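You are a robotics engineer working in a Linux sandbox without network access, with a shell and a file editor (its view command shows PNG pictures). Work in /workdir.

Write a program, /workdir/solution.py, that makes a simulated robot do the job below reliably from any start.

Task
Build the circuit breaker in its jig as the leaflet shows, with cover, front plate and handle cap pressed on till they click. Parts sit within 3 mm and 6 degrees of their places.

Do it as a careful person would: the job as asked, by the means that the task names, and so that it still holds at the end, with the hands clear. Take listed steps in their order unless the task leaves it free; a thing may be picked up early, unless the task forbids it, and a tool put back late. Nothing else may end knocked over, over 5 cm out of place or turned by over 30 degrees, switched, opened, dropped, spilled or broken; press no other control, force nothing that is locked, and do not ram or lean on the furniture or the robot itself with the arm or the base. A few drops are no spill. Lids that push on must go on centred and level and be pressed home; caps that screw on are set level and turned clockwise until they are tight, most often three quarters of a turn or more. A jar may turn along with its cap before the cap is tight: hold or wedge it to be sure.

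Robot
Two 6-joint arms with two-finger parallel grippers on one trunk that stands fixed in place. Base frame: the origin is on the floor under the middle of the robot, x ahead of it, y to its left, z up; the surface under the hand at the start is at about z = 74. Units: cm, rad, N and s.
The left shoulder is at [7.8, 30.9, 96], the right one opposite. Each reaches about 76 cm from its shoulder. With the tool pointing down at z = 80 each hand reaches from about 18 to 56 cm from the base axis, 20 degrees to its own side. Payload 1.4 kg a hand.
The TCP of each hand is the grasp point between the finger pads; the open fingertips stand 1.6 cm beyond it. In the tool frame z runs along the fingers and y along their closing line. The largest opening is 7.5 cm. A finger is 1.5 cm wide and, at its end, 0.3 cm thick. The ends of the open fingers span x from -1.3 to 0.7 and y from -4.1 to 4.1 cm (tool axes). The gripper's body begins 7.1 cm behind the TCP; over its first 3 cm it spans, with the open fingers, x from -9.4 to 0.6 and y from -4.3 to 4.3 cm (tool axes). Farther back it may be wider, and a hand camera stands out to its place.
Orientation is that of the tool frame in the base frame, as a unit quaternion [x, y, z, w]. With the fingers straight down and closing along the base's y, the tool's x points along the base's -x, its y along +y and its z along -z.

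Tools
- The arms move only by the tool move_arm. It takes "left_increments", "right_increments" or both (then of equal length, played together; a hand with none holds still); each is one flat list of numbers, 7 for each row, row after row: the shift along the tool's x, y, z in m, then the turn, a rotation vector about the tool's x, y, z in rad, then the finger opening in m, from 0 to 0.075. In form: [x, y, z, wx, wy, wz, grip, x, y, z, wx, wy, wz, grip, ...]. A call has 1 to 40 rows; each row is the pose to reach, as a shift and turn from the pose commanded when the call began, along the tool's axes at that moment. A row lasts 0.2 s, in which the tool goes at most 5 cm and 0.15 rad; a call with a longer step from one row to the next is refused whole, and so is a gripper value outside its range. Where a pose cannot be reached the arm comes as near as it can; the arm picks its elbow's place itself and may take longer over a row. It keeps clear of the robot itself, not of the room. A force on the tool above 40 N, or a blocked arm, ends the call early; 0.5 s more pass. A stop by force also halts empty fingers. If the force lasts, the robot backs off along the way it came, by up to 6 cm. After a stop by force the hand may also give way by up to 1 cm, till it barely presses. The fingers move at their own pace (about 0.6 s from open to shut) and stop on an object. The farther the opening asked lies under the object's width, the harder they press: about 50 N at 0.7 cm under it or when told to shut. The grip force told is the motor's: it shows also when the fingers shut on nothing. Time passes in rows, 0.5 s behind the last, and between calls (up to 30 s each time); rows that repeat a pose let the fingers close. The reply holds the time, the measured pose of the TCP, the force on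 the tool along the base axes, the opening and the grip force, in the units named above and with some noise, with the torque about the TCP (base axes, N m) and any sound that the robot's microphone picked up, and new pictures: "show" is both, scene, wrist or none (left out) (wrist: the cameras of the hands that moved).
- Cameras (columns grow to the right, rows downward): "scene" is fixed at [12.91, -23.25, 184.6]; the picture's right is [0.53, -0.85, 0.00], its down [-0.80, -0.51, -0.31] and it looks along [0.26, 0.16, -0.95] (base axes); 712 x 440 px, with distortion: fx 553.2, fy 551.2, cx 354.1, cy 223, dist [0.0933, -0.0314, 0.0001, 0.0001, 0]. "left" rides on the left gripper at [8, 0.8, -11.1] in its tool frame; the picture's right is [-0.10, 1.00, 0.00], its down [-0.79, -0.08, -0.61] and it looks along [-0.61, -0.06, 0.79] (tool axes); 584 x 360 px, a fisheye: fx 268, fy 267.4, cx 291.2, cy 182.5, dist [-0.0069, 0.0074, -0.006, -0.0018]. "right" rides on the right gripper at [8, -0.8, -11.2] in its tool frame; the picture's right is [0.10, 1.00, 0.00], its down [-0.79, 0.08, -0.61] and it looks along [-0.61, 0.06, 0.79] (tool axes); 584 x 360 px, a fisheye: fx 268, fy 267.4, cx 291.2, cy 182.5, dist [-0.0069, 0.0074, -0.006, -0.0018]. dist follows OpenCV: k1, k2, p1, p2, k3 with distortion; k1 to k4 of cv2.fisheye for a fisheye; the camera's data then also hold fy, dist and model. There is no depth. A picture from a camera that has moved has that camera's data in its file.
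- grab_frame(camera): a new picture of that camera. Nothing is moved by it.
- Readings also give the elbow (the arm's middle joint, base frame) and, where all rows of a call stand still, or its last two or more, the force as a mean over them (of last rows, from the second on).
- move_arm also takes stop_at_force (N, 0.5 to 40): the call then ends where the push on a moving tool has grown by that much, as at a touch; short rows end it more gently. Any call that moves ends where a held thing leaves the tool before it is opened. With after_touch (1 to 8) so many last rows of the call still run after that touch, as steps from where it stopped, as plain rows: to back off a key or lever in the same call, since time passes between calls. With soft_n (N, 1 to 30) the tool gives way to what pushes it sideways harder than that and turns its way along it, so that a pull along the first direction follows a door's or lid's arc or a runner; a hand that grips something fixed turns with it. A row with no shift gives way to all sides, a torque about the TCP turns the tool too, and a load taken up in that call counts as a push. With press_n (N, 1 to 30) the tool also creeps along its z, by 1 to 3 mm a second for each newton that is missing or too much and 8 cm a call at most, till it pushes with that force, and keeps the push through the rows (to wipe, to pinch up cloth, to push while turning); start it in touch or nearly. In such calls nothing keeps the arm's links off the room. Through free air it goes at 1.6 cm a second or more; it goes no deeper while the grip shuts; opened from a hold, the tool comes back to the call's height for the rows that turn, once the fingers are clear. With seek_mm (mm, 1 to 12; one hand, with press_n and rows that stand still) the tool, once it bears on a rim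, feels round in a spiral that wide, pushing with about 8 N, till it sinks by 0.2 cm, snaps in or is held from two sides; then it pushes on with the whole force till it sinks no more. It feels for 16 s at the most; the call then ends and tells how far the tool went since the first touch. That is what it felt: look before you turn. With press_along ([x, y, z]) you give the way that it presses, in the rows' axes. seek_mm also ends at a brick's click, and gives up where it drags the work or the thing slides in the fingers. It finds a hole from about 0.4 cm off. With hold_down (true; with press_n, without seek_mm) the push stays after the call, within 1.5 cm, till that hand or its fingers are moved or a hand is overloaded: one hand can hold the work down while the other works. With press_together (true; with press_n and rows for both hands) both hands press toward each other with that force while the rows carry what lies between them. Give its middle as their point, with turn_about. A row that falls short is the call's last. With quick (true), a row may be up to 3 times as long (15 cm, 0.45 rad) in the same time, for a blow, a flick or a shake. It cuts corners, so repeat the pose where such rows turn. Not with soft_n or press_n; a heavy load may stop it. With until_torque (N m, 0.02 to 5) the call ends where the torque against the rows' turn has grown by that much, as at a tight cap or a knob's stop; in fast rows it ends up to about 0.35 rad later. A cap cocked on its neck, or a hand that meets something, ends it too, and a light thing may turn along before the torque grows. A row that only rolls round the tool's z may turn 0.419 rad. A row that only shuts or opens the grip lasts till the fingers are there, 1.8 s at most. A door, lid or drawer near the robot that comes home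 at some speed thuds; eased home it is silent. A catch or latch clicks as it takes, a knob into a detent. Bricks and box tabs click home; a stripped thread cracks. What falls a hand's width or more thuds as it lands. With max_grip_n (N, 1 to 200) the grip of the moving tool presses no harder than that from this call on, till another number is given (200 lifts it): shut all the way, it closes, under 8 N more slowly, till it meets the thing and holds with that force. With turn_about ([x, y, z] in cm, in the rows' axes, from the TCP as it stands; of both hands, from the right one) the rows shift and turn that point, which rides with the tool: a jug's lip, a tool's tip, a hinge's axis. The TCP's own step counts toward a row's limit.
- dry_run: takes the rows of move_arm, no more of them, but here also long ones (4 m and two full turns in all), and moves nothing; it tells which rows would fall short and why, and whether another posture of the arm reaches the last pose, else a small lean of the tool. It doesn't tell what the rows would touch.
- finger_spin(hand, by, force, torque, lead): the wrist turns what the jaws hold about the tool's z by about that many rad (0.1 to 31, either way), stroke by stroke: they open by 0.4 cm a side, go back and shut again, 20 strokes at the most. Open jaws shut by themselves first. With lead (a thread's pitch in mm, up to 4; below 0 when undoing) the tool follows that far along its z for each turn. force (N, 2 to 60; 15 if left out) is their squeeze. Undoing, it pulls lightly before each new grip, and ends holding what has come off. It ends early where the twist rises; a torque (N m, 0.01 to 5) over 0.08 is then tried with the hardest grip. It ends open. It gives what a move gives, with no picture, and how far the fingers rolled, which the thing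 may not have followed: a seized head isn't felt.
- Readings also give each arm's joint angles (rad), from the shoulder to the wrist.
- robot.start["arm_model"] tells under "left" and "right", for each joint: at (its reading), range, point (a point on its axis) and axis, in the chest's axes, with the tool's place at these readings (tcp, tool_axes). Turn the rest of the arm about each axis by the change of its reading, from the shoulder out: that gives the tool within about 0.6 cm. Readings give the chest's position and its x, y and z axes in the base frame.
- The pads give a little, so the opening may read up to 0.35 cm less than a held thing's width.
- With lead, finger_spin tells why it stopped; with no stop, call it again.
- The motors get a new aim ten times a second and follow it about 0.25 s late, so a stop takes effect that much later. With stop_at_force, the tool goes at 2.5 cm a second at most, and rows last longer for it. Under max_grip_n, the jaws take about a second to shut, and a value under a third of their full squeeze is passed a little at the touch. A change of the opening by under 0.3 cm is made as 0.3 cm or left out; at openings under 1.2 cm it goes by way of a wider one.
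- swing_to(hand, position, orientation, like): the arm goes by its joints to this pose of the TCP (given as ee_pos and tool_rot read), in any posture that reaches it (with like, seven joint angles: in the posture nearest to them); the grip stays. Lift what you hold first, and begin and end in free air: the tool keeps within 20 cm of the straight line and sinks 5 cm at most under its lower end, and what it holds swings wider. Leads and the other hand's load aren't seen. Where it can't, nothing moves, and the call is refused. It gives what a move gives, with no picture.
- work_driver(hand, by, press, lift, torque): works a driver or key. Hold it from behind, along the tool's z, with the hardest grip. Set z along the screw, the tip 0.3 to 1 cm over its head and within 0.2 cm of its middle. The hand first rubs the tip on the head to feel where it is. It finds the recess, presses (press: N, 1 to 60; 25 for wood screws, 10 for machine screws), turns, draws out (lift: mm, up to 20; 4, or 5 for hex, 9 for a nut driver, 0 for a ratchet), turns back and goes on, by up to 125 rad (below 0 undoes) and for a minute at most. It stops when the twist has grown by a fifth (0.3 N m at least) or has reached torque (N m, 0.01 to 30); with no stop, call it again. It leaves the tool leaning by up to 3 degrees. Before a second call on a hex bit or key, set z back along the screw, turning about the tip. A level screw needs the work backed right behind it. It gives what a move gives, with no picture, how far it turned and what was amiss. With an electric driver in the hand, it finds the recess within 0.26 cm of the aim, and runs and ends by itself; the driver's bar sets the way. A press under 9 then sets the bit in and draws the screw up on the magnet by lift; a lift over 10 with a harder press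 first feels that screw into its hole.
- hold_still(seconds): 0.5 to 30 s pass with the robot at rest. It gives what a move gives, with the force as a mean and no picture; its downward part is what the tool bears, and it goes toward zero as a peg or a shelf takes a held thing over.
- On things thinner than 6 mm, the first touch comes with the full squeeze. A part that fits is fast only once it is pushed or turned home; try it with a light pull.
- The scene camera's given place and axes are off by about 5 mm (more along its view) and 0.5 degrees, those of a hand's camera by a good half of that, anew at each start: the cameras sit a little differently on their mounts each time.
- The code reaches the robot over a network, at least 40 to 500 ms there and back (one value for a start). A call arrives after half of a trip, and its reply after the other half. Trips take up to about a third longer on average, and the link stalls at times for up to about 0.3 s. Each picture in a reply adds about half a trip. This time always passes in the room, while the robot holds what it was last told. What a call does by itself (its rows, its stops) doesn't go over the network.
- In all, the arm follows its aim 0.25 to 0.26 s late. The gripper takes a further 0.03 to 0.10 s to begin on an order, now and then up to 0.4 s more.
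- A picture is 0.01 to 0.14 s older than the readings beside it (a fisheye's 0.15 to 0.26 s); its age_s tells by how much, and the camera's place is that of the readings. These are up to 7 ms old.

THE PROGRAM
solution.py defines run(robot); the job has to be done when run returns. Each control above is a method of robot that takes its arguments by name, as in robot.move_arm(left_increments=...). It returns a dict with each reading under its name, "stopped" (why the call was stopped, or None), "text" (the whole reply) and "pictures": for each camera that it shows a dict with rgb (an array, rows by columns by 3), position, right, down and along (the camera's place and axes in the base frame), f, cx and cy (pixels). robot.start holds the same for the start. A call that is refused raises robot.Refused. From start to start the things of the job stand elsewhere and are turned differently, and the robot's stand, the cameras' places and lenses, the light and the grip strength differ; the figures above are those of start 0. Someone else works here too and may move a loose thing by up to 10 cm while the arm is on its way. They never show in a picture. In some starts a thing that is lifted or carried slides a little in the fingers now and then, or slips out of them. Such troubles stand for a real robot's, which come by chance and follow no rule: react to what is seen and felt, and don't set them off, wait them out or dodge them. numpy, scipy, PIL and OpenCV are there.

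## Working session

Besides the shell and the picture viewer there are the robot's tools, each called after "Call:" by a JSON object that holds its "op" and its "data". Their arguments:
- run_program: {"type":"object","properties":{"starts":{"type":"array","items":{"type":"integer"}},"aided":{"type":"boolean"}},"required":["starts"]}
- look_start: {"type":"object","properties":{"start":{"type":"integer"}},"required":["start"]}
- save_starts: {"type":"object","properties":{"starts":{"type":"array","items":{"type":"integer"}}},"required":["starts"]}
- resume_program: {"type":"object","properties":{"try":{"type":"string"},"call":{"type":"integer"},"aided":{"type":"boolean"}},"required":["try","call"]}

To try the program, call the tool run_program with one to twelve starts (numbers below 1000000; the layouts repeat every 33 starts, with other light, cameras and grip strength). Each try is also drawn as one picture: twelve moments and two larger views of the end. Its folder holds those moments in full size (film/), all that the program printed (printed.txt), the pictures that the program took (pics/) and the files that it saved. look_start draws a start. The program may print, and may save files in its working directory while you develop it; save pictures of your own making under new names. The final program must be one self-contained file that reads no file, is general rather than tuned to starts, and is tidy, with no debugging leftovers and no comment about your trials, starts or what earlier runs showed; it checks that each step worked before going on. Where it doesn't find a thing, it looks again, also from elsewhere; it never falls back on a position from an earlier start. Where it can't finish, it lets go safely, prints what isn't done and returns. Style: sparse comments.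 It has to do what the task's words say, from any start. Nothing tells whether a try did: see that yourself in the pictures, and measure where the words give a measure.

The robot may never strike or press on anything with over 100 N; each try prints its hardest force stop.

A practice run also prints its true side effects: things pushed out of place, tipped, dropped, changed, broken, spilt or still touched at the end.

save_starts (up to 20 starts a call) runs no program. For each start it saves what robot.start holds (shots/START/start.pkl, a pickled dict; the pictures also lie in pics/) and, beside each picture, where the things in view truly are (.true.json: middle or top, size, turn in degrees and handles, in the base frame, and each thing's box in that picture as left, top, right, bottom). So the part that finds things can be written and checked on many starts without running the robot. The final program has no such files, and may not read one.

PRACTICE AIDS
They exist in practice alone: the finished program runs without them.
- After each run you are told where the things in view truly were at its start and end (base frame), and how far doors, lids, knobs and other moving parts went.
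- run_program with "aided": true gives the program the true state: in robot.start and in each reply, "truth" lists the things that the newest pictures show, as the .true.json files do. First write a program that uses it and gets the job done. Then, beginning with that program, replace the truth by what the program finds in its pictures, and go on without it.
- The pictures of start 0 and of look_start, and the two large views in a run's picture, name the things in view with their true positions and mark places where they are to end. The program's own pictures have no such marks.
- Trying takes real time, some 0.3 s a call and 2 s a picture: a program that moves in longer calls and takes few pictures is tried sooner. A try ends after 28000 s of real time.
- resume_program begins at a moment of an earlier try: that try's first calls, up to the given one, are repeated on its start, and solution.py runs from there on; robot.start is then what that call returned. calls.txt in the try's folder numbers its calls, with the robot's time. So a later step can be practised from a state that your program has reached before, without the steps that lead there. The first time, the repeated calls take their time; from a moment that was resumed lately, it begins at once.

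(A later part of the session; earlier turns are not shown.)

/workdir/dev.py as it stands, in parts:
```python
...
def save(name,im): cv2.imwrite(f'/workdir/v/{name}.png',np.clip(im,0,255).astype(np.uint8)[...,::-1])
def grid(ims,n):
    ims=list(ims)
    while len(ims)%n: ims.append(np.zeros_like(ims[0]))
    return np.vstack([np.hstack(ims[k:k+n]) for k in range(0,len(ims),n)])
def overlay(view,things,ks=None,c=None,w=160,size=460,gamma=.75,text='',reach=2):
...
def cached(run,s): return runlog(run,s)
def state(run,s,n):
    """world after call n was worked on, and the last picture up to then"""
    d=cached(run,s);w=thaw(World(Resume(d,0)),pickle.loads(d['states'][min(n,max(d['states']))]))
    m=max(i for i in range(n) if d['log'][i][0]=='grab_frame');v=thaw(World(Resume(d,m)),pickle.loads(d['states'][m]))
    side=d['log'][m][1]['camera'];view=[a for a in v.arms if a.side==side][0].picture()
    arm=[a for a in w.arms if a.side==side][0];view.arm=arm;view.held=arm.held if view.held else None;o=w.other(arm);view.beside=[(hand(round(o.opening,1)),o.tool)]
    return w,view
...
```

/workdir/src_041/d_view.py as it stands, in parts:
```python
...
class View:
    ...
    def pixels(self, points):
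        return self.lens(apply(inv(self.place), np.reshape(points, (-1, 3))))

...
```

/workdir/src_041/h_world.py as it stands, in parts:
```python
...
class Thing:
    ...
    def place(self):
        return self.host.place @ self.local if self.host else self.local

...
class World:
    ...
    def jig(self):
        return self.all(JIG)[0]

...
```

Call:
{"op": "run_program", "data": {"starts": [160,161,162,163,164,165,166,167,168,169,170,171]}}

```text
start 160: the program ran to its end; ended at 2079 s after 794 calls; force stops 0; side effects: none; picture: runs/041_start160/film.png
truly, at the start (base frame, cm): fixed contact middle [35.9, -13.8, 75.7], turned -106.0 degrees; splitter pack middle [48.4, 16.9, 76.0], turned -99.0 degrees; trip unit middle [57.0, -23.1, 76.2], turned 138.0 degrees; fixed contact middle [35.6, 3.5, 75.7], turned 108.0 degrees; splitter pack middle [35.4, 17.6, 76.0], turned 119.0 degrees; trip unit middle [60.0, -49.4, 76.2], turned 106.0 degrees; fixed contact middle [53.1, 37.6, 75.7], turned 134.0 degrees; splitter pack middle [61.7, 23.8, 76.0], turned 47.0 degrees; trip unit middle [64.8, -6.4, 76.2], turned -5.0 degrees; contact crossbar middle [51.3, 6.1, 75.3], turned -173.0 degrees; toggle mechanism middle [60.4, 4.4, 77.8], turned -178.0 degrees; alarm switch middle [58.6, -43.2, 75.1], turned 37.0 degrees; shunt release middle [63.8, -22.8, 75.1], turned -140.0 degrees; phase barrier middle [46.1, 24.0, 77.3], turned 0.0 degrees; phase barrier middle [48.7, 24.0, 77.3], turned 0.0 degrees; phase barrier middle [51.3, 24.0, 77.3], turned 0.0 degrees
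truly, at the end (base frame, cm): fixed contact middle [55.2, -10.0, 77.0], turned -90.0 degrees; trip unit middle [44.6, -9.9, 77.5], turned -90.0 degrees; fixed contact middle [55.2, -6.6, 77.0], turned -90.0 degrees; trip unit middle [44.6, -6.5, 77.5], turned -90.0 degrees; fixed contact middle [55.2, -13.3, 77.0], turned -90.0 degrees; trip unit middle [44.6, -13.4, 77.5], turned -90.0 degrees; toggle mechanism middle [49.7, -10.0, 79.0], turned -90.0 degrees; phase barrier middle [60.1, -11.7, 78.0], turned -90.0 degrees; phase barrier middle [60.1, -8.2, 78.0], turned -90.0 degrees; phase barrier middle [40.0, -8.3, 78.0], turned 90.0 degrees; phase barrier middle [40.0, -11.7, 78.0], turned 90.0 degrees; vented cover middle [50.0, -10.0, 79.3], turned -90.0 degrees; front plate middle [50.0, -10.0, 81.1], turned -89.0 degrees; handle cap middle [49.9, -10.0, 83.1], turned 90.0 degrees
53 TROUBLE the fixed contact sits badly in the fingers
82 TROUBLE the fixed contact is not where it was
147 TROUBLE the fixed contact slipped out of the fingers
357 TROUBLE the trip unit slipped out of the fingers
382 TROUBLE the trip unit slipped out of the fingers
The circuit breaker is built.
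calls 794 pictures 207 real 2397 cpu 290 MB 290

start 161: the program ran to its end; ended at 1434 s after 569 calls; force stops 0; side effects: none; picture: runs/041_start161/film.png
truly, at the start (base frame, cm): fixed contact middle [53.1, 20.7, 75.7], turned 122.0 degrees; splitter pack middle [30.0, 20.8, 76.0], turned 76.0 degrees; trip unit middle [32.0, 12.3, 76.2], turned -11.0 degrees; fixed contact middle [29.9, 0.0, 75.7], turned 106.0 degrees; splitter pack middle [61.9, -6.3, 76.0], turned 165.0 degrees; trip unit middle [60.6, 1.9, 76.2], turned -75.0 degrees; fixed contact middle [59.8, 12.2, 75.7], turned 4.0 degrees; splitter pack middle [34.6, 39.0, 76.0], turned -104.0 degrees; trip unit middle [48.5, -20.3, 76.2], turned 94.0 degrees; contact crossbar middle [41.4, 11.6, 75.3], turned 70.0 degrees; toggle mechanism middle [62.4, 18.9, 77.8], turned -4.0 degrees; alarm switch middle [56.8, -30.6, 75.1], turned -149.0 degrees; shunt release middle [49.3, -25.5, 75.1], turned 116.0 degrees; phase barrier middle [41.1, 29.0, 77.3], turned 0.0 degrees; phase barrier middle [43.7, 29.0, 77.3], turned 0.0 degrees; phase barrier middle [46.3, 29.0, 77.3], turned 0.0 degrees
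truly, at the end (base frame, cm): fixed contact middle [50.2, -1.6, 77.0], turned -91.0 degrees; trip unit middle [39.5, -5.0, 77.5], turned -90.0 degrees; fixed contact middle [50.2, -4.9, 77.0], turned -90.0 degrees; trip unit middle [39.6, -8.4, 77.5], turned -90.0 degrees; fixed contact middle [50.2, -8.3, 77.0], turned -90.0 degrees; trip unit middle [39.6, -1.6, 77.5], turned -90.0 degrees; phase barrier middle [35.0, -3.2, 78.0], turned 90.0 degrees; phase barrier middle [35.0, -6.6, 78.0], turned 90.0 degrees; phase barrier middle [55.1, -3.2, 78.0], turned -90.0 degrees; phase barrier middle [55.1, -6.7, 78.0], turned -90.0 degrees; vented cover middle [45.0, -5.0, 79.3], turned -90.0 degrees; front plate middle [45.0, -5.0, 81.1], turned -90.0 degrees; handle cap middle [44.9, -4.9, 83.1], turned -90.0 degrees
76 TROUBLE the fixed contact is not where it was
253 TROUBLE the trip unit slipped out of the fingers
379 TROUBLE the shunt release slipped out of the fingers
The circuit breaker is built.
calls 569 pictures 154 real 1753 cpu 148 MB 264

start 162: the program ran to its end; ended at 1366 s after 595 calls; force stops 0; side effects: none; picture: runs/041_start162/film.png
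truly, at the start (base frame, cm): fixed contact middle [59.2, 5.6, 75.7], turned -19.0 degrees; splitter pack middle [63.0, -28.6, 76.0], turned 112.0 degrees; trip unit middle [63.1, -34.9, 76.2], turned -165.0 degrees; fixed contact middle [35.6, -19.2, 75.7], turned 119.0 degrees; splitter pack middle [36.9, 4.5, 76.0], turned -109.0 degrees; trip unit middle [52.4, -49.0, 76.2], turned 165.0 degrees; fixed contact middle [58.2, -1.9, 75.7], turned 180.0 degrees; splitter pack middle [37.4, 26.1, 76.0], turned -42.0 degrees; trip unit middle [61.7, -45.2, 76.2], turned -98.0 degrees; contact crossbar middle [36.0, -8.2, 75.3], turned -71.0 degrees; toggle mechanism middle [61.5, 19.1, 77.8], turned -89.0 degrees; alarm switch middle [33.4, -24.7, 75.1], turned 121.0 degrees; shunt release middle [37.0, -41.8, 75.1], turned 3.0 degrees; phase barrier middle [46.1, 19.0, 77.3], turned 0.0 degrees; phase barrier middle [48.7, 19.0, 77.3], turned 0.0 degrees; phase barrier middle [51.3, 19.0, 77.3], turned 0.0 degrees
truly, at the end (base frame, cm): fixed contact middle [55.2, -18.3, 77.0], turned -90.0 degrees; trip unit middle [44.6, -18.4, 77.5], turned -91.0 degrees; fixed contact middle [55.1, -15.0, 77.0], turned -90.0 degrees; trip unit middle [44.6, -14.9, 77.5], turned -90.0 degrees; fixed contact middle [55.2, -11.6, 77.0], turned -90.0 degrees; trip unit middle [44.6, -11.6, 77.5], turned -90.0 degrees; phase barrier middle [60.1, -16.6, 78.0], turned -90.0 degrees; phase barrier middle [60.1, -13.2, 78.0], turned -90.0 degrees; phase barrier middle [40.0, -13.3, 78.0], turned 90.0 degrees; phase barrier middle [40.0, -16.7, 78.0], turned 90.0 degrees; vented cover middle [50.0, -15.0, 79.3], turned -90.0 degrees; front plate middle [50.0, -15.0, 81.1],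 turned -90.0 degrees; handle cap middle [50.0, -15.0, 83.1], turned 90.0 degrees
137 TROUBLE the fingers missed the splitter pack
314 TROUBLE the spot for the toggle mechanism is not free
The circuit breaker is built.
calls 595 pictures 150 real 1763 cpu 144 MB 271

start 163: the program ran to its end; ended at 1468 s after 575 calls; force stops 0; side effects: none; picture: runs/041_start163/film.png
truly, at the start (base frame, cm): fixed contact middle [53.1, -0.3, 75.7], turned -22.0 degrees; splitter pack middle [32.9, 2.7, 76.0], turned 55.0 degrees; trip unit middle [55.0, -15.2, 76.2], turned 127.0 degrees; fixed contact middle [41.3, 9.0, 75.7], turned 53.0 degrees; splitter pack middle [53.1, -6.6, 76.0], turned -25.0 degrees; trip unit middle [29.7, -27.5, 76.2], turned -83.0 degrees; fixed contact middle [25.1, -15.6, 75.7], turned -7.0 degrees; splitter pack middle [38.6, 2.2, 76.0], turned 169.0 degrees; trip unit middle [45.0, -38.6, 76.2], turned -180.0 degrees; contact crossbar middle [30.4, 11.3, 75.3], turned -36.0 degrees; toggle mechanism middle [48.4, 15.6, 77.8], turned -21.0 degrees; alarm switch middle [23.7, -28.1, 75.1], turned -98.0 degrees; shunt release middle [37.6, -52.1, 75.1], turned -91.0 degrees; phase barrier middle [36.1, 24.0, 77.3], turned 0.0 degrees; phase barrier middle [38.7, 24.0, 77.3], turned 0.0 degrees; phase barrier middle [41.3, 24.0, 77.3], turned 0.0 degrees
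truly, at the end (base frame, cm): trip unit middle [34.6, -13.4, 77.5], turned -90.0 degrees; fixed contact middle [45.2, -13.4, 77.0], turned -91.0 degrees; trip unit middle [34.6, -10.1, 77.5], turned -91.0 degrees; trip unit middle [34.6, -6.7, 77.5], turned -90.0 degrees; phase barrier middle [50.1, -11.7, 78.0], turned -90.0 degrees; phase barrier middle [30.0, -8.3, 78.0], turned 90.0 degrees; phase barrier middle [30.0, -11.7, 78.0], turned 90.0 degrees; phase barrier middle [50.1, -8.4, 78.0], turned -90.0 degrees; vented cover middle [40.0, -10.0, 79.3], turned -90.0 degrees; front plate middle [40.0, -10.0, 81.1], turned -90.0 degrees; handle cap middle [39.9, -10.0, 83.1], turned -89.0 degrees
495 TROUBLE the phase barrier does not go in
The circuit breaker is built.
calls 575 pictures 158 real 1913 cpu 142 MB 272

start 164: the program ran to its end; ended at 1331 s after 435 calls; force stops 0; side effects: none; picture: runs/041_start164/film.png
truly, at the start (base frame, cm): fixed contact middle [53.7, 34.9, 75.7], turned -94.0 degrees; splitter pack middle [39.8, -10.6, 76.0], turned -93.0 degrees; trip unit middle [68.1, -21.5, 76.2], turned -136.0 degrees; fixed contact middle [39.8, -4.3, 75.7], turned 143.0 degrees; splitter pack middle [55.0, 9.6, 76.0], turned 72.0 degrees; trip unit middle [60.8, -18.3, 76.2], turned -71.0 degrees; fixed contact middle [44.7, 14.4, 75.7], turned 120.0 degrees; splitter pack middle [66.0, 12.4, 76.0], turned -122.0 degrees; trip unit middle [41.3, -45.7, 76.2], turned -86.0 degrees; contact crossbar middle [44.5, 40.6, 75.3], turned 73.0 degrees; toggle mechanism middle [57.5, 17.4, 77.8], turned 146.0 degrees; alarm switch middle [47.4, -50.1, 75.1], turned -83.0 degrees; shunt release middle [55.7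, -35.1, 75.1], turned 24.0 degrees; phase barrier middle [51.1, 29.0, 77.3], turned 0.0 degrees; phase barrier middle [53.7, 29.0, 77.3], turned 0.0 degrees; phase barrier middle [56.3, 29.0, 77.3], turned 0.0 degrees
truly, at the end (base frame, cm): fixed contact middle [55.2, -2.1, 78.3], turned -86.0 degrees; splitter pack middle [39.8, -10.6, 76.0], turned -93.0 degrees; trip unit middle [68.1, -21.5, 76.2], turned -136.0 degrees; fixed contact middle [60.1, -5.0, 77.0], turned -90.0 degrees; splitter pack middle [55.0, 9.6, 76.0], turned 72.0 degrees; trip unit middle [60.8, -18.3, 76.2], turned -71.0 degrees; fixed contact middle [60.1, -1.6, 77.0], turned -90.0 degrees; splitter pack middle [66.0, 12.4, 76.0], turned -122.0 degrees; trip unit middle [41.3, -45.7, 76.2], turned -86.0 degrees; contact crossbar middle [44.5, 40.6, 75.3], turned 73.0 degrees; toggle mechanism middle [57.5, 17.4, 77.8], turned 146.0 degrees; alarm switch middle [47.4, -50.1, 75.1], turned -83.0 degrees; shunt release middle [55.7, -35.1, 75.1], turned 24.0 degrees; phase barrier middle [51.1, 29.0, 77.3], turned 0.0 degrees; phase barrier middle [53.7, 29.0, 77.3], turned 0.0 degrees; phase barrier middle [56.3, 29.0, 77.3], turned 0.0 degrees
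67 TROUBLE the fixed contact sits badly in the fingers
120    DOES NOT SIT
132    DOES NOT SIT
132 TROUBLE the fixed contact is not in its place
138 TROUBLE the fixed contact is not in its place
201 TROUBLE no fixed contact is to be seen
225 TROUBLE no fixed contact is to be seen
249 TROUBLE no fixed contact is to be seen
260 TROUBLE the fixed contact is not where it was
291 TROUBLE no fixed contact is to be seen
302 TROUBLE the fixed contact is not where it was
333 TROUBLE no fixed contact is to be seen
344 TROUBLE the fixed contact is not where it was
375 TROUBLE no fixed contact is to be seen
399 TROUBLE no fixed contact is to be seen
423 TROUBLE no fixed contact is to be seen
434 TROUBLE the fixed contact is not where it was
Stopped: the fixed contact is not where it was. Not fitted: fixed contact, splitter pack, splitter pack, splitter pack, trip unit, trip unit, trip unit, contact crossbar, toggle mechanism, cover, alarm switch, shunt release, front plate, handle cap, phase barrier, phase barrier, phase barrier, phase barrier.
calls 435 pictures 161 real 1819 cpu 473 MB 240

start 165: the program ran to its end; ended at 1532 s after 596 calls; force stops 0; side effects: none; picture: runs/041_start165/film.png
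truly, at the start (base frame, cm): fixed contact middle [51.4, -14.5, 75.7], turned -91.0 degrees; splitter pack middle [59.3, -14.2, 76.0], turned -168.0 degrees; trip unit middle [57.8, -6.9, 76.2], turned -110.0 degrees; fixed contact middle [57.0, 8.5, 75.7], turned -5.0 degrees; splitter pack middle [31.7, 38.0, 76.0], turned 139.0 degrees; trip unit middle [54.4, -19.5, 76.2], turned 90.0 degrees; fixed contact middle [45.5, 9.6, 75.7], turned 72.0 degrees; splitter pack middle [40.3, 17.5, 76.0], turned 155.0 degrees; trip unit middle [57.3, -42.5, 76.2], turned -52.0 degrees; contact crossbar middle [41.8, 41.1, 75.3], turned 178.0 degrees; toggle mechanism middle [63.2, 14.4, 77.8], turned 11.0 degrees; alarm switch middle [54.7, -29.4, 75.1], turned 84.0 degrees; shunt release middle [39.7, -35.5, 75.1], turned 71.0 degrees; phase barrier middle [41.1, 29.0, 77.3], turned 0.0 degrees; phase barrier middle [43.7, 29.0, 77.3], turned 0.0 degrees; phase barrier middle [46.3, 29.0, 77.3], turned 0.0 degrees
truly, at the end (base frame, cm): fixed contact middle [50.2, -5.0, 77.0], turned -90.0 degrees; trip unit middle [39.5, -8.5, 77.5], turned -90.0 degrees; fixed contact middle [50.2, -8.4, 77.0], turned -89.0 degrees; trip unit middle [39.6, -1.7, 77.5], turned -90.0 degrees; fixed contact middle [50.2, -1.7, 77.0], turned -90.0 degrees; trip unit middle [39.5, -5.1, 77.5], turned -90.0 degrees; phase barrier middle [34.9, -3.4, 78.0], turned 90.0 degrees; phase barrier middle [34.9, -6.8, 78.0], turned 90.0 degrees; phase barrier middle [55.1, -3.4, 78.0], turned -90.0 degrees; phase barrier middle [55.1, -6.8, 78.0], turned -90.0 degrees; vented cover middle [45.0, -5.0, 79.3], turned -90.0 degrees; front plate middle [45.0, -5.0, 81.1], turned -90.0 degrees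; handle cap middle [44.9, -5.0, 83.1], turned 90.0 degrees
68 TROUBLE the fixed contact sits badly in the fingers
179 TROUBLE the splitter pack is not where it was
478 TROUBLE the phase barrier sits badly in the fingers
487 TROUBLE the phase barrier sits badly in the fingers
The circuit breaker is built.
calls 596 pictures 153 real 1933 cpu 153 MB 276

start 166: the program ran to its end; ended at 1326 s after 585 calls; force stops 0; side effects: none; picture: runs/041_start166/film.png
truly, at the start (base frame, cm): fixed contact middle [55.8, 11.8, 75.7], turned -24.0 degrees; splitter pack middle [38.9, 12.2, 76.0], turned 131.0 degrees; trip unit middle [47.1, -42.1, 76.2], turned -160.0 degrees; fixed contact middle [57.3, -3.7, 75.7], turned -61.0 degrees; splitter pack middle [44.4, 7.0, 76.0], turned -109.0 degrees; trip unit middle [28.5, -18.4, 76.2], turned 156.0 degrees; fixed contact middle [60.4, 23.4, 75.7], turned -97.0 degrees; splitter pack middle [34.0, 17.3, 76.0], turned -95.0 degrees; trip unit middle [53.7, -33.2, 76.2], turned -167.0 degrees; contact crossbar middle [32.2, -1.1, 75.3], turned -112.0 degrees; toggle mechanism middle [43.6, 26.6, 77.8], turned -58.0 degrees; alarm switch middle [26.4, -24.7, 75.1], turned -172.0 degrees; shunt release middle [59.1, -43.5, 75.1], turned -82.0 degrees; phase barrier middle [41.1, 19.0, 77.3], turned 0.0 degrees; phase barrier middle [43.7, 19.0, 77.3], turned 0.0 degrees; phase barrier middle [46.3, 19.0, 77.3], turned 0.0 degrees
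truly, at the end (base frame, cm): fixed contact middle [50.2, -15.0, 77.0], turned -90.0 degrees; trip unit middle [39.5, -15.1, 77.5], turned -90.0 degrees; fixed contact middle [50.2, -18.4, 77.0], turned -90.0 degrees; trip unit middle [39.5, -18.5, 77.5], turned -90.0 degrees; fixed contact middle [50.2, -11.7, 77.0], turned -90.0 degrees; trip unit middle [39.6, -11.6, 77.5], turned -90.0 degrees; toggle mechanism middle [44.8, -15.0, 79.0], turned -90.0 degrees; phase barrier middle [55.1, -16.7, 78.0], turned -90.0 degrees; phase barrier middle [55.1, -13.3, 78.0], turned -90.0 degrees; phase barrier middle [35.0, -16.8, 78.0], turned 90.0 degrees; phase barrier middle [35.0, -13.3, 78.0], turned 90.0 degrees; vented cover middle [45.0, -15.0, 79.3], turned -90.0 degrees; front plate middle [45.0, -15.0, 81.1], turned -90.0 degrees; handle cap middle [45.1, -15.0, 83.1], turned -89.0 degrees
302 TROUBLE the spot for the toggle mechanism is not free
442 TROUBLE the spot for the handle cap is not free
The circuit breaker is built.
calls 585 pictures 144 real 1723 cpu 144 MB 278

start 167: the program ran to its end; ended at 1712 s after 647 calls; force stops 0; side effects: none; picture: runs/041_start167/film.png
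truly, at the start (base frame, cm): fixed contact middle [37.1, 32.1, 75.7], turned -166.0 degrees; splitter pack middle [58.7, 8.8, 76.0], turned 22.0 degrees; trip unit middle [67.8, 7.9, 76.2], turned -31.0 degrees; fixed contact middle [52.0, 3.0, 75.7], turned -28.0 degrees; splitter pack middle [40.5, 14.6, 76.0], turned -52.0 degrees; trip unit middle [62.9, -21.1, 76.2], turned 67.0 degrees; fixed contact middle [60.3, 34.2, 75.7], turned -162.0 degrees; splitter pack middle [34.5, 18.3, 76.0], turned -133.0 degrees; trip unit middle [60.0, -36.4, 76.2], turned 176.0 degrees; contact crossbar middle [38.9, 2.6, 75.3], turned -115.0 degrees; toggle mechanism middle [60.4, 17.6, 77.8], turned -171.0 degrees; alarm switch middle [66.0, -13.4, 75.1], turned 92.0 degrees; shunt release middle [52.7, -27.6, 75.1], turned 91.0 degrees; phase barrier middle [46.1, 24.0, 77.3], turned 0.0 degrees; phase barrier middle [48.7, 24.0, 77.3], turned 0.0 degrees; phase barrier middle [51.3, 24.0, 77.3], turned 0.0 degrees
truly, at the end (base frame, cm): fixed contact middle [55.2, -6.6, 77.0], turned -90.0 degrees; trip unit middle [44.6, -13.4, 77.5], turned -90.0 degrees; fixed contact middle [55.2, -9.9, 77.0], turned -90.0 degrees; trip unit middle [44.5, -9.9, 77.5], turned -90.0 degrees; fixed contact middle [55.2, -13.3, 77.0], turned -90.0 degrees; trip unit middle [44.6, -6.6, 77.5], turned -90.0 degrees; phase barrier middle [60.1, -11.6, 78.0], turned -90.0 degrees; phase barrier middle [60.1, -8.2, 78.0], turned -90.0 degrees; phase barrier middle [40.0, -8.3, 78.0], turned 90.0 degrees; phase barrier middle [40.0, -11.7, 78.0], turned 90.0 degrees; vented cover middle [50.0, -10.0, 79.3], turned -90.0 degrees; front plate middle [50.0, -10.0, 81.1], turned -90.0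 degrees; handle cap middle [50.0, -10.0, 83.1], turned 91.0 degrees
48 TROUBLE the fixed contact slipped out of the fingers
182 TROUBLE the splitter pack is not where it was
363 TROUBLE something stands next to the toggle mechanism
The circuit breaker is built.
calls 647 pictures 162 real 1985 cpu 189 MB 283

start 168: the program ran to its end; ended at 1425 s after 518 calls; force stops 0; side effects: none; picture: runs/041_start168/film.png
truly, at the start (base frame, cm): fixed contact middle [55.4, -37.9, 75.7], turned 115.0 degrees; splitter pack middle [54.7, 0.1, 76.0], turned -80.0 degrees; trip unit middle [27.1, -23.3, 76.2], turned 0.0 degrees; fixed contact middle [24.5, 5.2, 75.7], turned 137.0 degrees; splitter pack middle [52.8, 22.2, 76.0], turned 4.0 degrees; trip unit middle [37.8, -45.9, 76.2], turned 170.0 degrees; fixed contact middle [55.1, -10.9, 75.7], turned 170.0 degrees; splitter pack middle [42.0, 21.8, 76.0], turned 34.0 degrees; trip unit middle [43.0, -58.2, 76.2], turned -7.0 degrees; contact crossbar middle [25.9, -7.7, 75.3], turned -109.0 degrees; toggle mechanism middle [28.2, 11.6, 77.8], turned 106.0 degrees; alarm switch middle [65.7, -40.6, 75.1], turned 64.0 degrees; shunt release middle [25.1, -62.4, 75.1], turned 152.0 degrees; phase barrier middle [36.1, 14.0, 77.3], turned 0.0 degrees; phase barrier middle [38.7, 14.0, 77.3], turned 0.0 degrees; phase barrier middle [41.3, 14.0, 77.3], turned 0.0 degrees
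truly, at the end (base frame, cm): fixed contact middle [45.2, -20.0, 77.0], turned -90.0 degrees; trip unit middle [34.6, -16.6, 77.5], turned -90.0 degrees; fixed contact middle [45.2, -16.6, 77.0], turned -90.0 degrees; trip unit middle [34.5, -20.1, 77.5], turned -90.0 degrees; fixed contact middle [45.2, -23.4, 77.0], turned -90.0 degrees; trip unit middle [34.6, -23.4, 77.5], turned -90.0 degrees; phase barrier middle [50.1, -21.7, 78.0], turned -90.0 degrees; phase barrier middle [50.1, -18.3, 78.0], turned -90.0 degrees; phase barrier middle [30.0, -21.7, 78.0], turned 90.0 degrees; phase barrier middle [30.0, -18.4, 78.0], turned 90.0 degrees; vented cover middle [40.0, -20.0, 79.3], turned -90.0 degrees; front plate middle [40.0, -20.0, 81.1], turned -89.0 degrees; handle cap middle [40.0, -20.0, 83.1], turned -90.0 degrees
154    DOES NOT SIT
The circuit breaker is built.
calls 518 pictures 127 real 1763 cpu 132 MB 273

start 169: the program ran to its end; ended at 1366 s after 576 calls; force stops 0; side effects: none; picture: runs/041_start169/film.png
truly, at the start (base frame, cm): fixed contact middle [32.7, 38.0, 75.7], turned 149.0 degrees; splitter pack middle [58.4, 6.3, 76.0], turned 155.0 degrees; trip unit middle [59.2, -4.9, 76.2], turned -78.0 degrees; fixed contact middle [59.3, 14.6, 75.7], turned 8.0 degrees; splitter pack middle [45.6, 38.2, 76.0], turned 177.0 degrees; trip unit middle [49.9, -28.3, 76.2], turned 28.0 degrees; fixed contact middle [57.0, 39.4, 75.7], turned -152.0 degrees; splitter pack middle [45.9, 5.8, 76.0], turned 0.0 degrees; trip unit middle [50.1, -21.1, 76.2], turned 156.0 degrees; contact crossbar middle [33.7, 21.0, 75.3], turned -9.0 degrees; toggle mechanism middle [44.6, 13.6, 77.8], turned 72.0 degrees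; alarm switch middle [53.7, -44.9, 75.1], turned 144.0 degrees; shunt release middle [57.9, -30.4, 75.1], turned 60.0 degrees; phase barrier middle [41.1, 29.0, 77.3], turned 0.0 degrees; phase barrier middle [43.7, 29.0, 77.3], turned 0.0 degrees; phase barrier middle [46.3, 29.0, 77.3], turned 0.0 degrees
truly, at the end (base frame, cm): fixed contact middle [50.2, -5.0, 77.0], turned -90.0 degrees; trip unit middle [39.6, -8.5, 77.5], turned -90.0 degrees; fixed contact middle [50.2, -8.5, 77.0], turned -90.0 degrees; trip unit middle [39.6, -5.1, 77.5], turned -91.0 degrees; fixed contact middle [50.2, -1.7, 77.0], turned -90.0 degrees; trip unit middle [39.6, -1.7, 77.5], turned -90.0 degrees; toggle mechanism middle [44.8, -5.0, 79.0], turned -89.0 degrees; phase barrier middle [35.0, -3.4, 78.0], turned 90.0 degrees; phase barrier middle [35.0, -6.7, 78.0], turned 90.0 degrees; phase barrier middle [55.1, -3.4, 78.0], turned -90.0 degrees; phase barrier middle [55.1, -6.8, 78.0], turned -90.0 degrees; vented cover middle [45.0, -5.0, 79.3], turned -90.0 degrees; front plate middle [45.0, -5.0, 81.1], turned -90.0 degrees; handle cap middle [45.0, -5.0, 83.1], turned -90.0 degrees
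247 TROUBLE the trip unit slipped out of the fingers
The circuit breaker is built.
calls 576 pictures 143 real 1691 cpu 146 MB 273

start 170: the program ran to its end; ended at 1336 s after 576 calls; force stops 0; side effects: none; picture: runs/041_start170/film.png
truly, at the start (base frame, cm): fixed contact middle [55.6, 3.2, 75.7], turned 94.0 degrees; splitter pack middle [25.0, 1.9, 76.0], turned 19.0 degrees; trip unit middle [58.6, -49.0, 76.2], turned -96.0 degrees; fixed contact middle [57.5, 13.9, 75.7], turned -93.0 degrees; splitter pack middle [46.6, 7.1, 76.0], turned -41.0 degrees; trip unit middle [26.3, -22.9, 76.2], turned -112.0 degrees; fixed contact middle [54.4, -9.2, 75.7], turned 9.0 degrees; splitter pack middle [51.6, 23.9, 76.0], turned 168.0 degrees; trip unit middle [55.2, -22.5, 76.2], turned 63.0 degrees; contact crossbar middle [32.7, -4.1, 75.3], turned 81.0 degrees; toggle mechanism middle [27.8, 20.3, 77.8], turned 0.0 degrees; alarm switch middle [52.2, -32.8, 75.1], turned 55.0 degrees; shunt release middle [51.3, -43.7, 75.1], turned 25.0 degrees; phase barrier middle [36.1, 14.0, 77.3], turned 0.0 degrees; phase barrier middle [38.7, 14.0, 77.3], turned 0.0 degrees; phase barrier middle [41.3, 14.0, 77.3], turned 0.0 degrees
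truly, at the end (base frame, cm): fixed contact middle [45.2, -16.7, 77.0], turned -90.0 degrees; trip unit middle [34.5, -23.5, 77.5], turned -90.0 degrees; fixed contact middle [45.2, -23.4, 77.0], turned -90.0 degrees; trip unit middle [34.5, -20.1, 77.5], turned -90.0 degrees; fixed contact middle [45.2, -20.0, 77.0], turned -90.0 degrees; trip unit middle [34.6, -16.6, 77.5], turned -91.0 degrees; toggle mechanism middle [39.8, -20.1, 79.0], turned -90.0 degrees; phase barrier middle [50.1, -21.7, 78.0], turned -90.0 degrees; phase barrier middle [50.1, -18.3, 78.0], turned -90.0 degrees; phase barrier middle [30.0, -18.4, 78.0], turned 90.0 degrees; phase barrier middle [30.0, -21.8, 78.0], turned 90.0 degrees; vented cover middle [40.0, -20.0, 79.3], turned -90.0 degrees; front plate middle [40.0, -20.0, 81.1], turned -90.0 degrees; handle cap middle [40.0, -20.1, 83.1], turned -90.0 degrees; breaker case middle [40.0, -20.0, 76.2], turned -90.0 degrees
118 TROUBLE the fixed contact slipped out of the fingers
The circuit breaker is built.
calls 576 pictures 143 real 1721 cpu 151 MB 278

start 171: the program ran to its end; ended at 1337 s after 559 calls; force stops 0; side effects: none; picture: runs/041_start171/film.png
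truly, at the start (base frame, cm): fixed contact middle [50.6, 24.9, 75.7], turned 64.0 degrees; splitter pack middle [64.3, -17.5, 76.0], turned -74.0 degrees; trip unit middle [34.8, -22.6, 76.2], turned -95.0 degrees; fixed contact middle [34.5, -12.0, 75.7], turned -7.0 degrees; splitter pack middle [50.1, -5.0, 76.0], turned -87.0 degrees; trip unit middle [46.2, -51.2, 76.2], turned -82.0 degrees; fixed contact middle [64.6, -28.5, 75.7], turned -83.0 degrees; splitter pack middle [34.5, 3.1, 76.0], turned -56.0 degrees; trip unit middle [59.0, -46.6, 76.2], turned 151.0 degrees; contact crossbar middle [63.4, 15.1, 75.3], turned -36.0 degrees; toggle mechanism middle [54.7, -0.6, 77.8], turned -2.0 degrees; alarm switch middle [52.4, -51.5, 75.1], turned -60.0 degrees; shunt release middle [64.6, -35.3, 75.1], turned -31.0 degrees; phase barrier middle [46.1, 14.0, 77.3], turned 0.0 degrees; phase barrier middle [48.7, 14.0, 77.3], turned 0.0 degrees; phase barrier middle [51.3, 14.0, 77.3], turned 0.0 degrees
truly, at the end (base frame, cm): fixed contact middle [55.2, -16.6, 77.0], turned -90.0 degrees; trip unit middle [44.6, -20.1, 77.5], turned -90.0 degrees; fixed contact middle [55.2, -20.0, 77.0], turned -90.0 degrees; trip unit middle [44.6, -16.5, 77.5], turned -90.0 degrees; fixed contact middle [55.2, -23.4, 77.0], turned -90.0 degrees; trip unit middle [44.6, -23.4, 77.5], turned -90.0 degrees; phase barrier middle [60.1, -21.7, 78.0], turned -90.0 degrees; phase barrier middle [60.1, -18.3, 78.0], turned -90.0 degrees; phase barrier middle [40.0, -21.7, 78.0], turned 90.0 degrees; phase barrier middle [40.0, -18.3, 78.0], turned 90.0 degrees; vented cover middle [50.0, -20.0, 79.3], turned -90.0 degrees; front plate middle [50.0, -20.0, 81.1],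 turned -90.0 degrees; handle cap middle [50.0, -20.1, 83.1], turned -90.0 degrees
416 TROUBLE something stands next to the handle cap
The circuit breaker is built.
calls 559 pictures 141 real 1683 cpu 147 MB 269
```

```bash
cd /workdir; awk '$1>=55 && $1<=305' runs/041_start164/say.txt | cut -c1-230 | grep -v 'rehearsed\|solved\|MARK'
```

```text
57    sight 0.81+0.83 [-0.15  0.06  0.55] -0.4
58    at [-0.01 -0.05 -0.05] [0.17 0.19 0.07] [0.1 0.8 0.3]
59    grip 1.92 of 2.00
60    held 0.75 [-0.01 -0.01 -0.54] [ 0.01 -0.38  0.26] bias 0.11
64    jig 0.71 707 [ 0.08 -0.11 -0.14] [-0.04  0.14 -0.16]
64    still 0.74 of 0.74
67    jig 0.75 665 [-0.1  -0.32 -0.15] [ 0.01 -0.08 -0.37]
67    side 0.63 [ 0.02 -0.    0.04] [-0.    0.13  0.  ]
67 TROUBLE the fixed contact sits badly in the fingers
71    still 0.69 of 0.69
72    down [0.14 0.04 0.42] [-1.7 -0.8  6.7]
75 fixed contact [5.16 0.   1.31] fixe [41.  0.] Ry40/40d0.2=8.2
78    sight 0.75+0.82 [-0.04  0.04  0.41] 0.2
79    at [-0.09 -0.01  0.  ] [-0.02 -0.43  0.2 ] [-0.5  0.2  1. ]
80    grip 1.89 of 2.00
81    held 0.82 [ 0.01 -0.02  0.03] [ 0.01 -0.25 -0.11] bias 0.16
84    jig 0.71 727 [-0.03 -0.3   0.02] [ 0.01  0.02 -0.4 ]
84    still 0.63 of 0.63
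87    jig 0.76 665 [-0.05 -0.23 -0.14] [-0.05 -0.07 -0.22]
87    side 0.63 [0.06 0.   0.01] [-0.   0.3  0. ]
88    peck [-0.21  0.16  0.64] [ 0.05  0.47 -0.02] 0.61 [0.7 0.8 1.3] False
89    peck [0.17 0.14 0.08] [ 0.14 -0.15  0.01] -1.15 [-2.5 -0.4  5.1] False
89    aim [-0. -0.] through 0.93 drop 0.04
89    end [ 0.14 -0.17  0.09]
93    jig 0.69 767 [-0.05 -0.01  0.09] [ 0.03 -0.07 -0.2 ]
93    sits 0.83 104
93    off [0.04 0.01 0.11] [-0.12  0.17  0.38] misfit 1.6
93    jig 0.69 766 [-0.05  0.    0.09] [ 0.03 -0.07 -0.2 ]
93 fixed contact [5.16 3.4  1.31] fixe [53. 37.] Ly45/45d0.2=9.7
97    sight 0.85+0.81 [-0.13 -0.24  0.31] -0.5
98    at [ 0.04  0.01 -0.02] [ 0.09  0.22 -0.28] [-0.5  0.1  1.3]
99    grip 1.92 of 2.00
100    held 0.77 [-0.06  0.01 -0.14] [ 0.04 -0.32  0.1 ] bias 0.05
103    jig 0.72 670 [-0.07  0.   -0.01] [-0.03  0.13  0.03]
103    still 0.76 of 0.76
106    jig 0.80 555 [ 0.04  0.42 -0.27] [-0.21 -0.21  0.4 ]
106    side 0.79 [-0.04 -0.   -0.06] [-0.   -0.26  0.  ]
107    peck [-0.06  0.    0.57] [0.03 0.36 0.  ] 0.61 [ 0.6 -0.3  0.9] False
108    peck [ 0.11 -0.09  0.3 ] [-0.19 -0.04 -0.08] -1.15 [-2.  0.  5.] False
108    aim [-0. -0.] through 0.78 drop 0.28
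109    jig 0.69 702 [-0.13  0.02 -0.09] [0.07 0.26 0.07]
109    still 0.54 of 0.54
110    peck [-0.03  0.06  0.35] [-0.17  0.41  0.05] 0.61 [ 1.3 -0.2 -0.2] False
111    peck [0.1  0.02 0.19] [-0.22  0.    0.16] -1.15 [-1.9  1.6  4.8] False
111    aim [ 0.01 -0.02] through 0.97 drop 0.28
111    end [0.01 0.01 0.14]
113    WEDGED 2.15 3.42
116    jig 0.68 687 [0.07 0.31 0.2 ] [0.16 0.17 0.36]
116    sits 0.70 102
116    off [-0.24  0.2   1.75] [-0.66 -0.67  0.48] misfit 329.8
120    jig 0.65 1060 [0.31 0.13 0.23] [0.01 0.01 0.09]
120    sits 0.24 90
120    DOES NOT SIT
125    pressed 8 [ 1.7 -0.7  7.2] False
129    jig 0.58 668 [0.09 0.26 0.13] [-0.01  0.04  0.25]
129    sits 0.31 79
132    jig 0.65 1043 [0.3  0.11 0.18] [0.04 0.01 0.09]
132    sits 0.27 89
132    DOES NOT SIT
132 TROUBLE the fixed contact is not in its place
134    jig 0.65 1008 [ 0.18 -0.13  0.18] [ 0.05 -0.03 -0.05]
134    sits 0.23 97
138    jig 0.69 854 [-0.11  0.28 -0.16] [-0.3   0.04  0.26]
138    sits 0.24 76
138 TROUBLE the fixed contact is not in its place
144    still there? splitter pack [55.19 11.33 75.97] 1.93 [0.86 0.82]
144    still there? splitter pack [66.09 14.48 75.97] 1.70 [0.72 0.82]
144    still there? trip unit [ 61.87 -16.82  76.16] 1.34 [0.69 0.73]
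144    looked; missing ['fixed contact']
144 fixed contact [48.5  17.75 74.  ] fixe [45. 16.] Lx0/0>[48. 18.]=11.7
148    sight 1.08+0.86 [-0.14  0.04  0.29] 0.3
149    at [-0.01 -0.   -0.07] [ 0.   -0.26  0.13] [ 0.2 -0.4  0.6]
150    grip 1.44 of 1.48
151    held 0.78 [-0.08  0.07  0.  ] [-0.06 -0.1  -0.01] bias 0.30
154    still 0.89 of 0.89
155    down [ 0.2  -0.01 -0.09] [2.7 1.3 3.9]
158 fixed contact [5.16 3.4  1.31] fixe [49. 18.] Ly45/45d0.2=10.2
161    sight 0.65+0.87 [0.05 0.02 0.29] -0.1
162    at [-0.08 -0.    0.02] [-0.23  0.02 -0.  ] [0.7 0.2 1.2]
163    grip 1.92 of 2.00
164    held 0.79 [-0.01  0.02 -0.1 ] [ 0.03 -0.31  0.05] bias 0.06
167    jig 0.61 655 [-0.1  -0.08  0.03] [ 0.02 -0.05  0.07]
167    still 0.50 of 0.50
170    jig 0.81 554 [ 0.24  0.36 -0.19] [-0.15 -0.29  0.41]
170    side 0.78 [-0.07 -0.   -0.06] [-0.   -0.44  0.  ]
171    peck [-0.11 -0.05  0.69] [0.13 0.44 0.07] 0.61 [ 0.7 -0.5  0.8] False
172    peck [ 0.04 -0.07  0.25] [ 0.09 -0.03  0.18] -1.15 [-2.9  1.3  4.9] False
172    aim [-0. -0.] through 0.93 drop 0.22
172    end [-0.05 -0.14  0.28]
176    jig 0.59 667 [0.11 0.12 0.17] [-0.07  0.01  0.19]
176    sits 0.46 104
176    off [0.01 0.01 0.14] [ 0.39 -0.63  0.31] misfit 2.5
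176    jig 0.59 677 [0.11 0.1  0.18] [-0.05  0.01  0.21]
201    looked; missing ['fixed contact']
201 TROUBLE no fixed contact is to be seen
225    looked; missing ['fixed contact']
225 TROUBLE no fixed contact is to be seen
249    stray fixed contact 0.55 137 [55.62 -0.36 78.38] [-0.98 -0.01  0.2 ]
249    looked; missing []
249 TROUBLE no fixed contact is to be seen
260    astray fixed contact -0.36 [55.2  -4.87 78.26] [0.85 0.52 0.08] | -0.38 [55.73 -4.03 77.57] [0.72 0.7  0.01] | -0.35 [55.55 -4.52 77.71] [ 0.47  0.88 -0.1 ] | -0.26 [55.05 -3.41 77.11] [ 0.87  0.4  -0.29] | -0.41 [54.93 -4.
260 TROUBLE the fixed contact is not where it was
267    still there? splitter pack [40.38 -9.53 75.97] 1.95 [0.81 0.76]
267    still there? splitter pack [55.2  11.36 75.97] 1.86 [0.92 0.83 0.81]
267    still there? trip unit [ 61.89 -16.79  76.16] 1.39 [0.77 0.71]
267    looked; missing ['fixed contact']
291    stray fixed contact 0.50 131 [55.61 -0.53 78.48] [-0.98  0.01  0.2 ]
291    looked; missing []
291 TROUBLE no fixed contact is to be seen
302    astray fixed contact -0.36 [55.17 -5.06 78.35] [0.85 0.52 0.08] | -0.34 [55.15 -4.12 77.57] [ 0.67  0.71 -0.19] | -0.38 [55.36 -4.56 77.79] [ 0.46  0.86 -0.2 ] | -0.35 [55.5  -3.75 77.35] [ 0.64  0.74 -0.21] | -0.43 [55.88 
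302 TROUBLE the fixed contact is not where it was
```

```bash
cd /workdir; ./py <<'E'
import dev;from dev import *
dev.LOUD=False
d=cached(41,164)
G=[i+1 for i,l in enumerate(d['log']) if l[0]=='grab_frame']
print([g for g in G if 105<g<262])
ims=[]
for n in (109,116,120,129,132,140,142,176,251,253,255,257):
    n=min(G,key=lambda g:abs(g-n))
    w,v=state(41,164,n)
    c=v.pixels(np.array([57.5,-1.5,77.5]))[0]
    ims.append(overlay(v,[],[],c,190,380,gamma=.8,text=n))
save('t164',grid(ims,4))
print(w.jig.place[:3,3])
E
```

```text
[106, 109, 116, 120, 129, 132, 134, 138, 141, 144, 148, 151, 154, 161, 164, 167, 170, 176, 180, 182, 184, 186, 189, 191, 193, 195, 198, 201, 204, 206, 208, 210, 213, 215, 217, 219, 222, 225, 228, 230, 232, 234, 237, 239, 241, 243, 246, 249, 251, 253, 255, 258, 260]
[55.49 -3.51 74.  ]
```

View /workdir/v/t164.png

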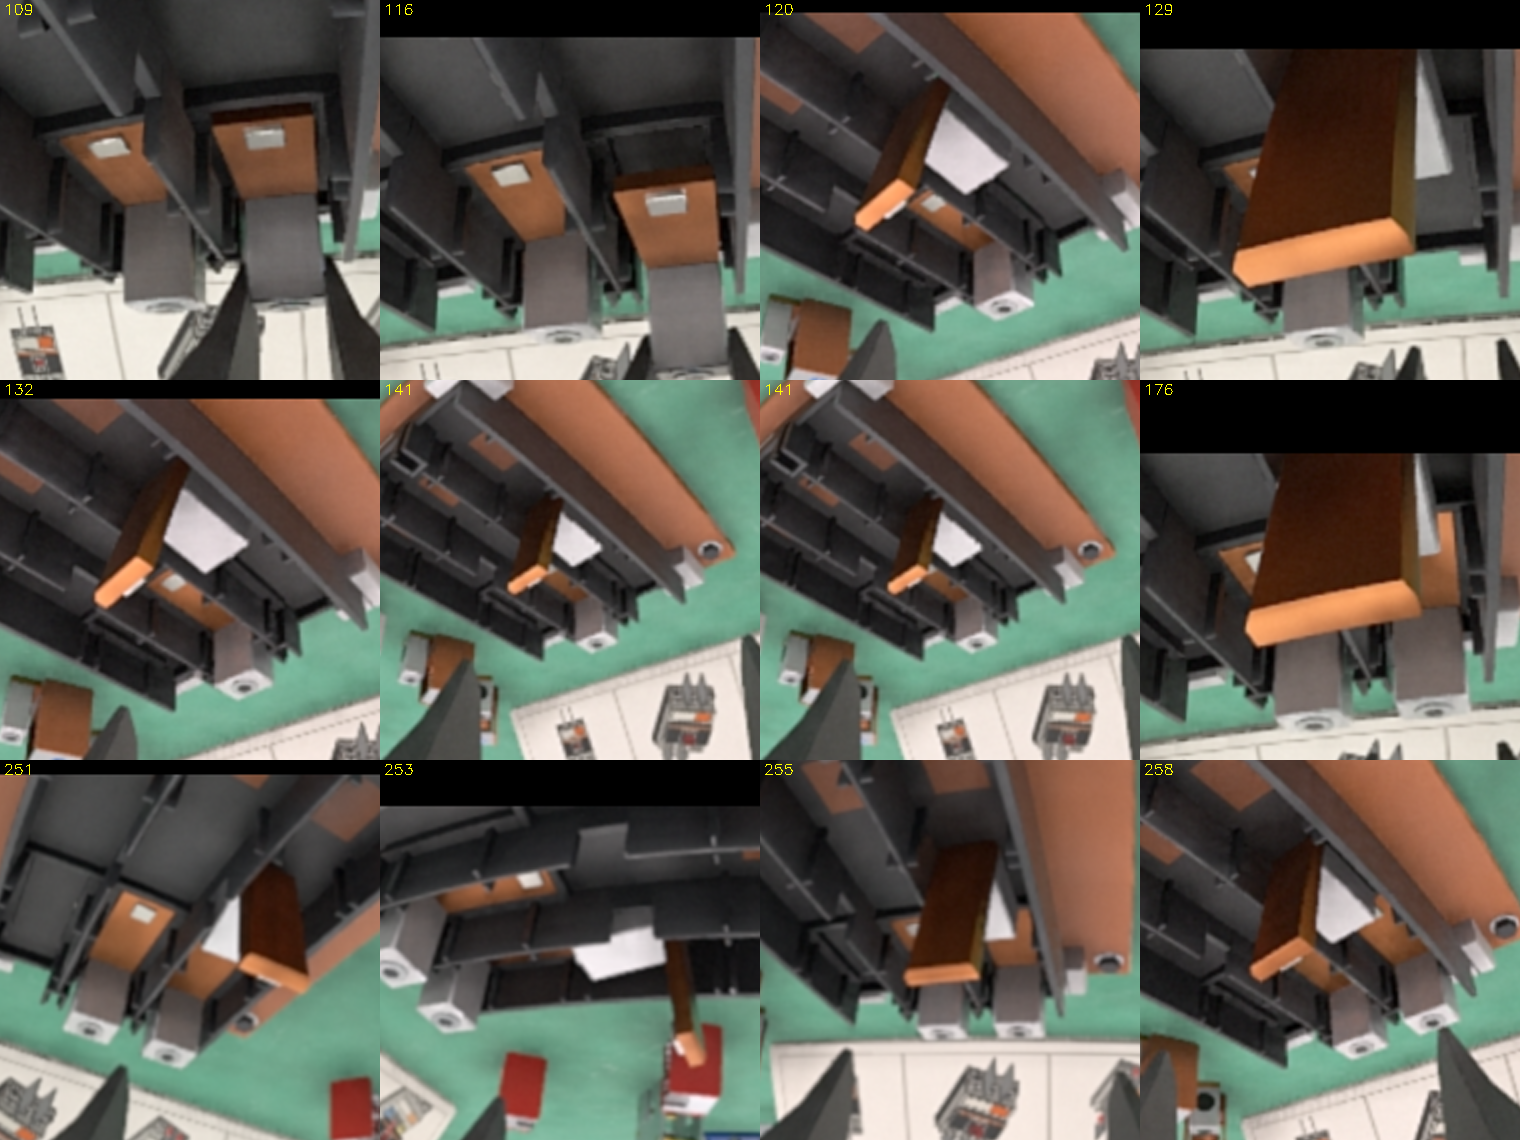

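```bash
cd /workdir; for f in runs/0{3[0-9],4[0-9]}_*/say.txt; do awk -v f=${f:5:12} '/^[0-9]+ [a-z]/ && !/TROUBLE|MARK/ {k=$2" "$3} /   grip /{g=$3} /WEDGED/{w=f" "$1" "k" shut "g" -> "$3" of "$4; n=0} w && /   off |sits|TROUBLE|NOT SIT/{n++; if(n==2||/TROUBLE/){print w" | "substr($0,1,80); w=""}}' $f; done | cut -c1-170 | tail -50; cat src/d_view.py | sed -n '/^def search/,$p'
```

```text
031_start46/ 125 fixed contact shut 1.91 -> 2.2 of 2.51 | 128    off [-0.33 -0.22  1.56] [ 0.57  0.5  -0.18] misfit 194.6
039_start153 325 contact crossbar shut 2.13 -> 3.64 of 4.03 | 328    off [ 0.09 -0.07 -0.08] [ 0.35 -1.01 -0.41] misfit 2.6
039_start157 426 contact crossbar shut 2.12 -> 3.59 of 4.0200000000000005 | 429    off [ 0.13 -0.08 -0.05] [ 0.27 -1.16  0.39] misfit 2.9
041_start164 113 fixed contact shut 1.92 -> 2.15 of 3.42 | 116    off [-0.24  0.2   1.75] [-0.66 -0.67  0.48] misfit 329.8
041_start165 298 contact crossbar shut 2.15 -> 3.62 of 4.05 | 301    off [ 0.1  -0.03 -0.05] [-0.05 -0.96  0.06] misfit 1.6
def search(view, shape, poses, reach, hidden=(), cells=22, known=()):
    """Slides the shape's likeness over the picture. Gives (share explained, pose) for each pose, best first.

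    hidden: things that may stand in front of it. known: things whose colours don't speak for it.
    """
    eye, centre = view.place[:3, 3], apply(poses[0], shape.centre)
    far = norm(centre - eye)
    ahead = (centre - eye) / far
    right = np.cross(ahead, view.place[:3, 1])
    right /= norm(right)
    axes = np.array([right, np.cross(ahead, right), ahead])
    cell = max(shape.radius / cells, far / view.focal[0])
    half, slack = int(shape.radius / cell) + 4, int(reach / cell) + 1
    u, v = np.meshgrid(*[np.arange(-half - slack, half + slack + 1) * cell] * 2)
    rays = np.stack([u, v, np.full_like(u, far)], -1) @ axes
    rays /= np.linalg.norm(rays, axis=2, keepdims=True)
    uv = view.pixels(eye + rays).reshape(*u.shape, 2)
    seen = hues(view.sample(uv))
    valid = view.inside(uv) & (cast(hidden, eye, rays.reshape(-1, 3))[0] > far).reshape(u.shape)
    behind, other = cast(known, eye, rays.reshape(-1, 3))[1].reshape(u.shape), np.full(u.shape, 1.6)
    for paint in {0, *behind.flat}:
        near = cv2.dilate(np.uint8((behind == paint) | (paint == 0)), np.ones((5, 5), np.uint8))
        other = np.where(near, np.min([other, misfit(seen, paint, 0), misfit(seen, paint, 1)], 0), other)
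    gains, found, size, padded = {}, [], 2 * half + 1, [fft.next_fast_len(len(u), True)] * 2
    middle = rays[slack:-slack, slack:-slack].reshape(-1, 3)
    for t in poses:
        _, paint, normal, which = cast([(shape, t)], eye, middle)
        code = np.where(which == 0, paint * 2 + (normal[:, 2] < 0.5), -2).reshape(size, size)
        body = (code >= 0).astype(np.uint8)
        code[cv2.dilate(body, np.ones((5, 5), np.uint8)) > body] = -1
        codes = np.unique(code[code > -2])
        for c in set(codes) - set(gains):
            gain = other - misfit(seen, c // 2, c % 2) if c >= 0 else 0.4 - other / 2
            gains[c] = fft.rfft2((gain * valid).astype(np.float32), padded)
        masks = fft.rfft2((code == codes[:, None, None]).astype(np.float32), padded).conj()
        total = fft.irfft2(sum(gains[c] * mask for c, mask in zip(codes, masks)), padded)[:2 * slack + 1, :2 * slack + 1]
        row, col = np.unravel_index(total.argmax(), total.shape)
        ray = rays[row + half, col + half]
        swing = pose(eye) @ pose(r=rot(np.cross(ahead, ray))) @ pose(-eye)
        found.append((total[row, col] / max(body.sum(), 1), swing @ t))
    return sorted(found, key=lambda f: -f[0])
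```

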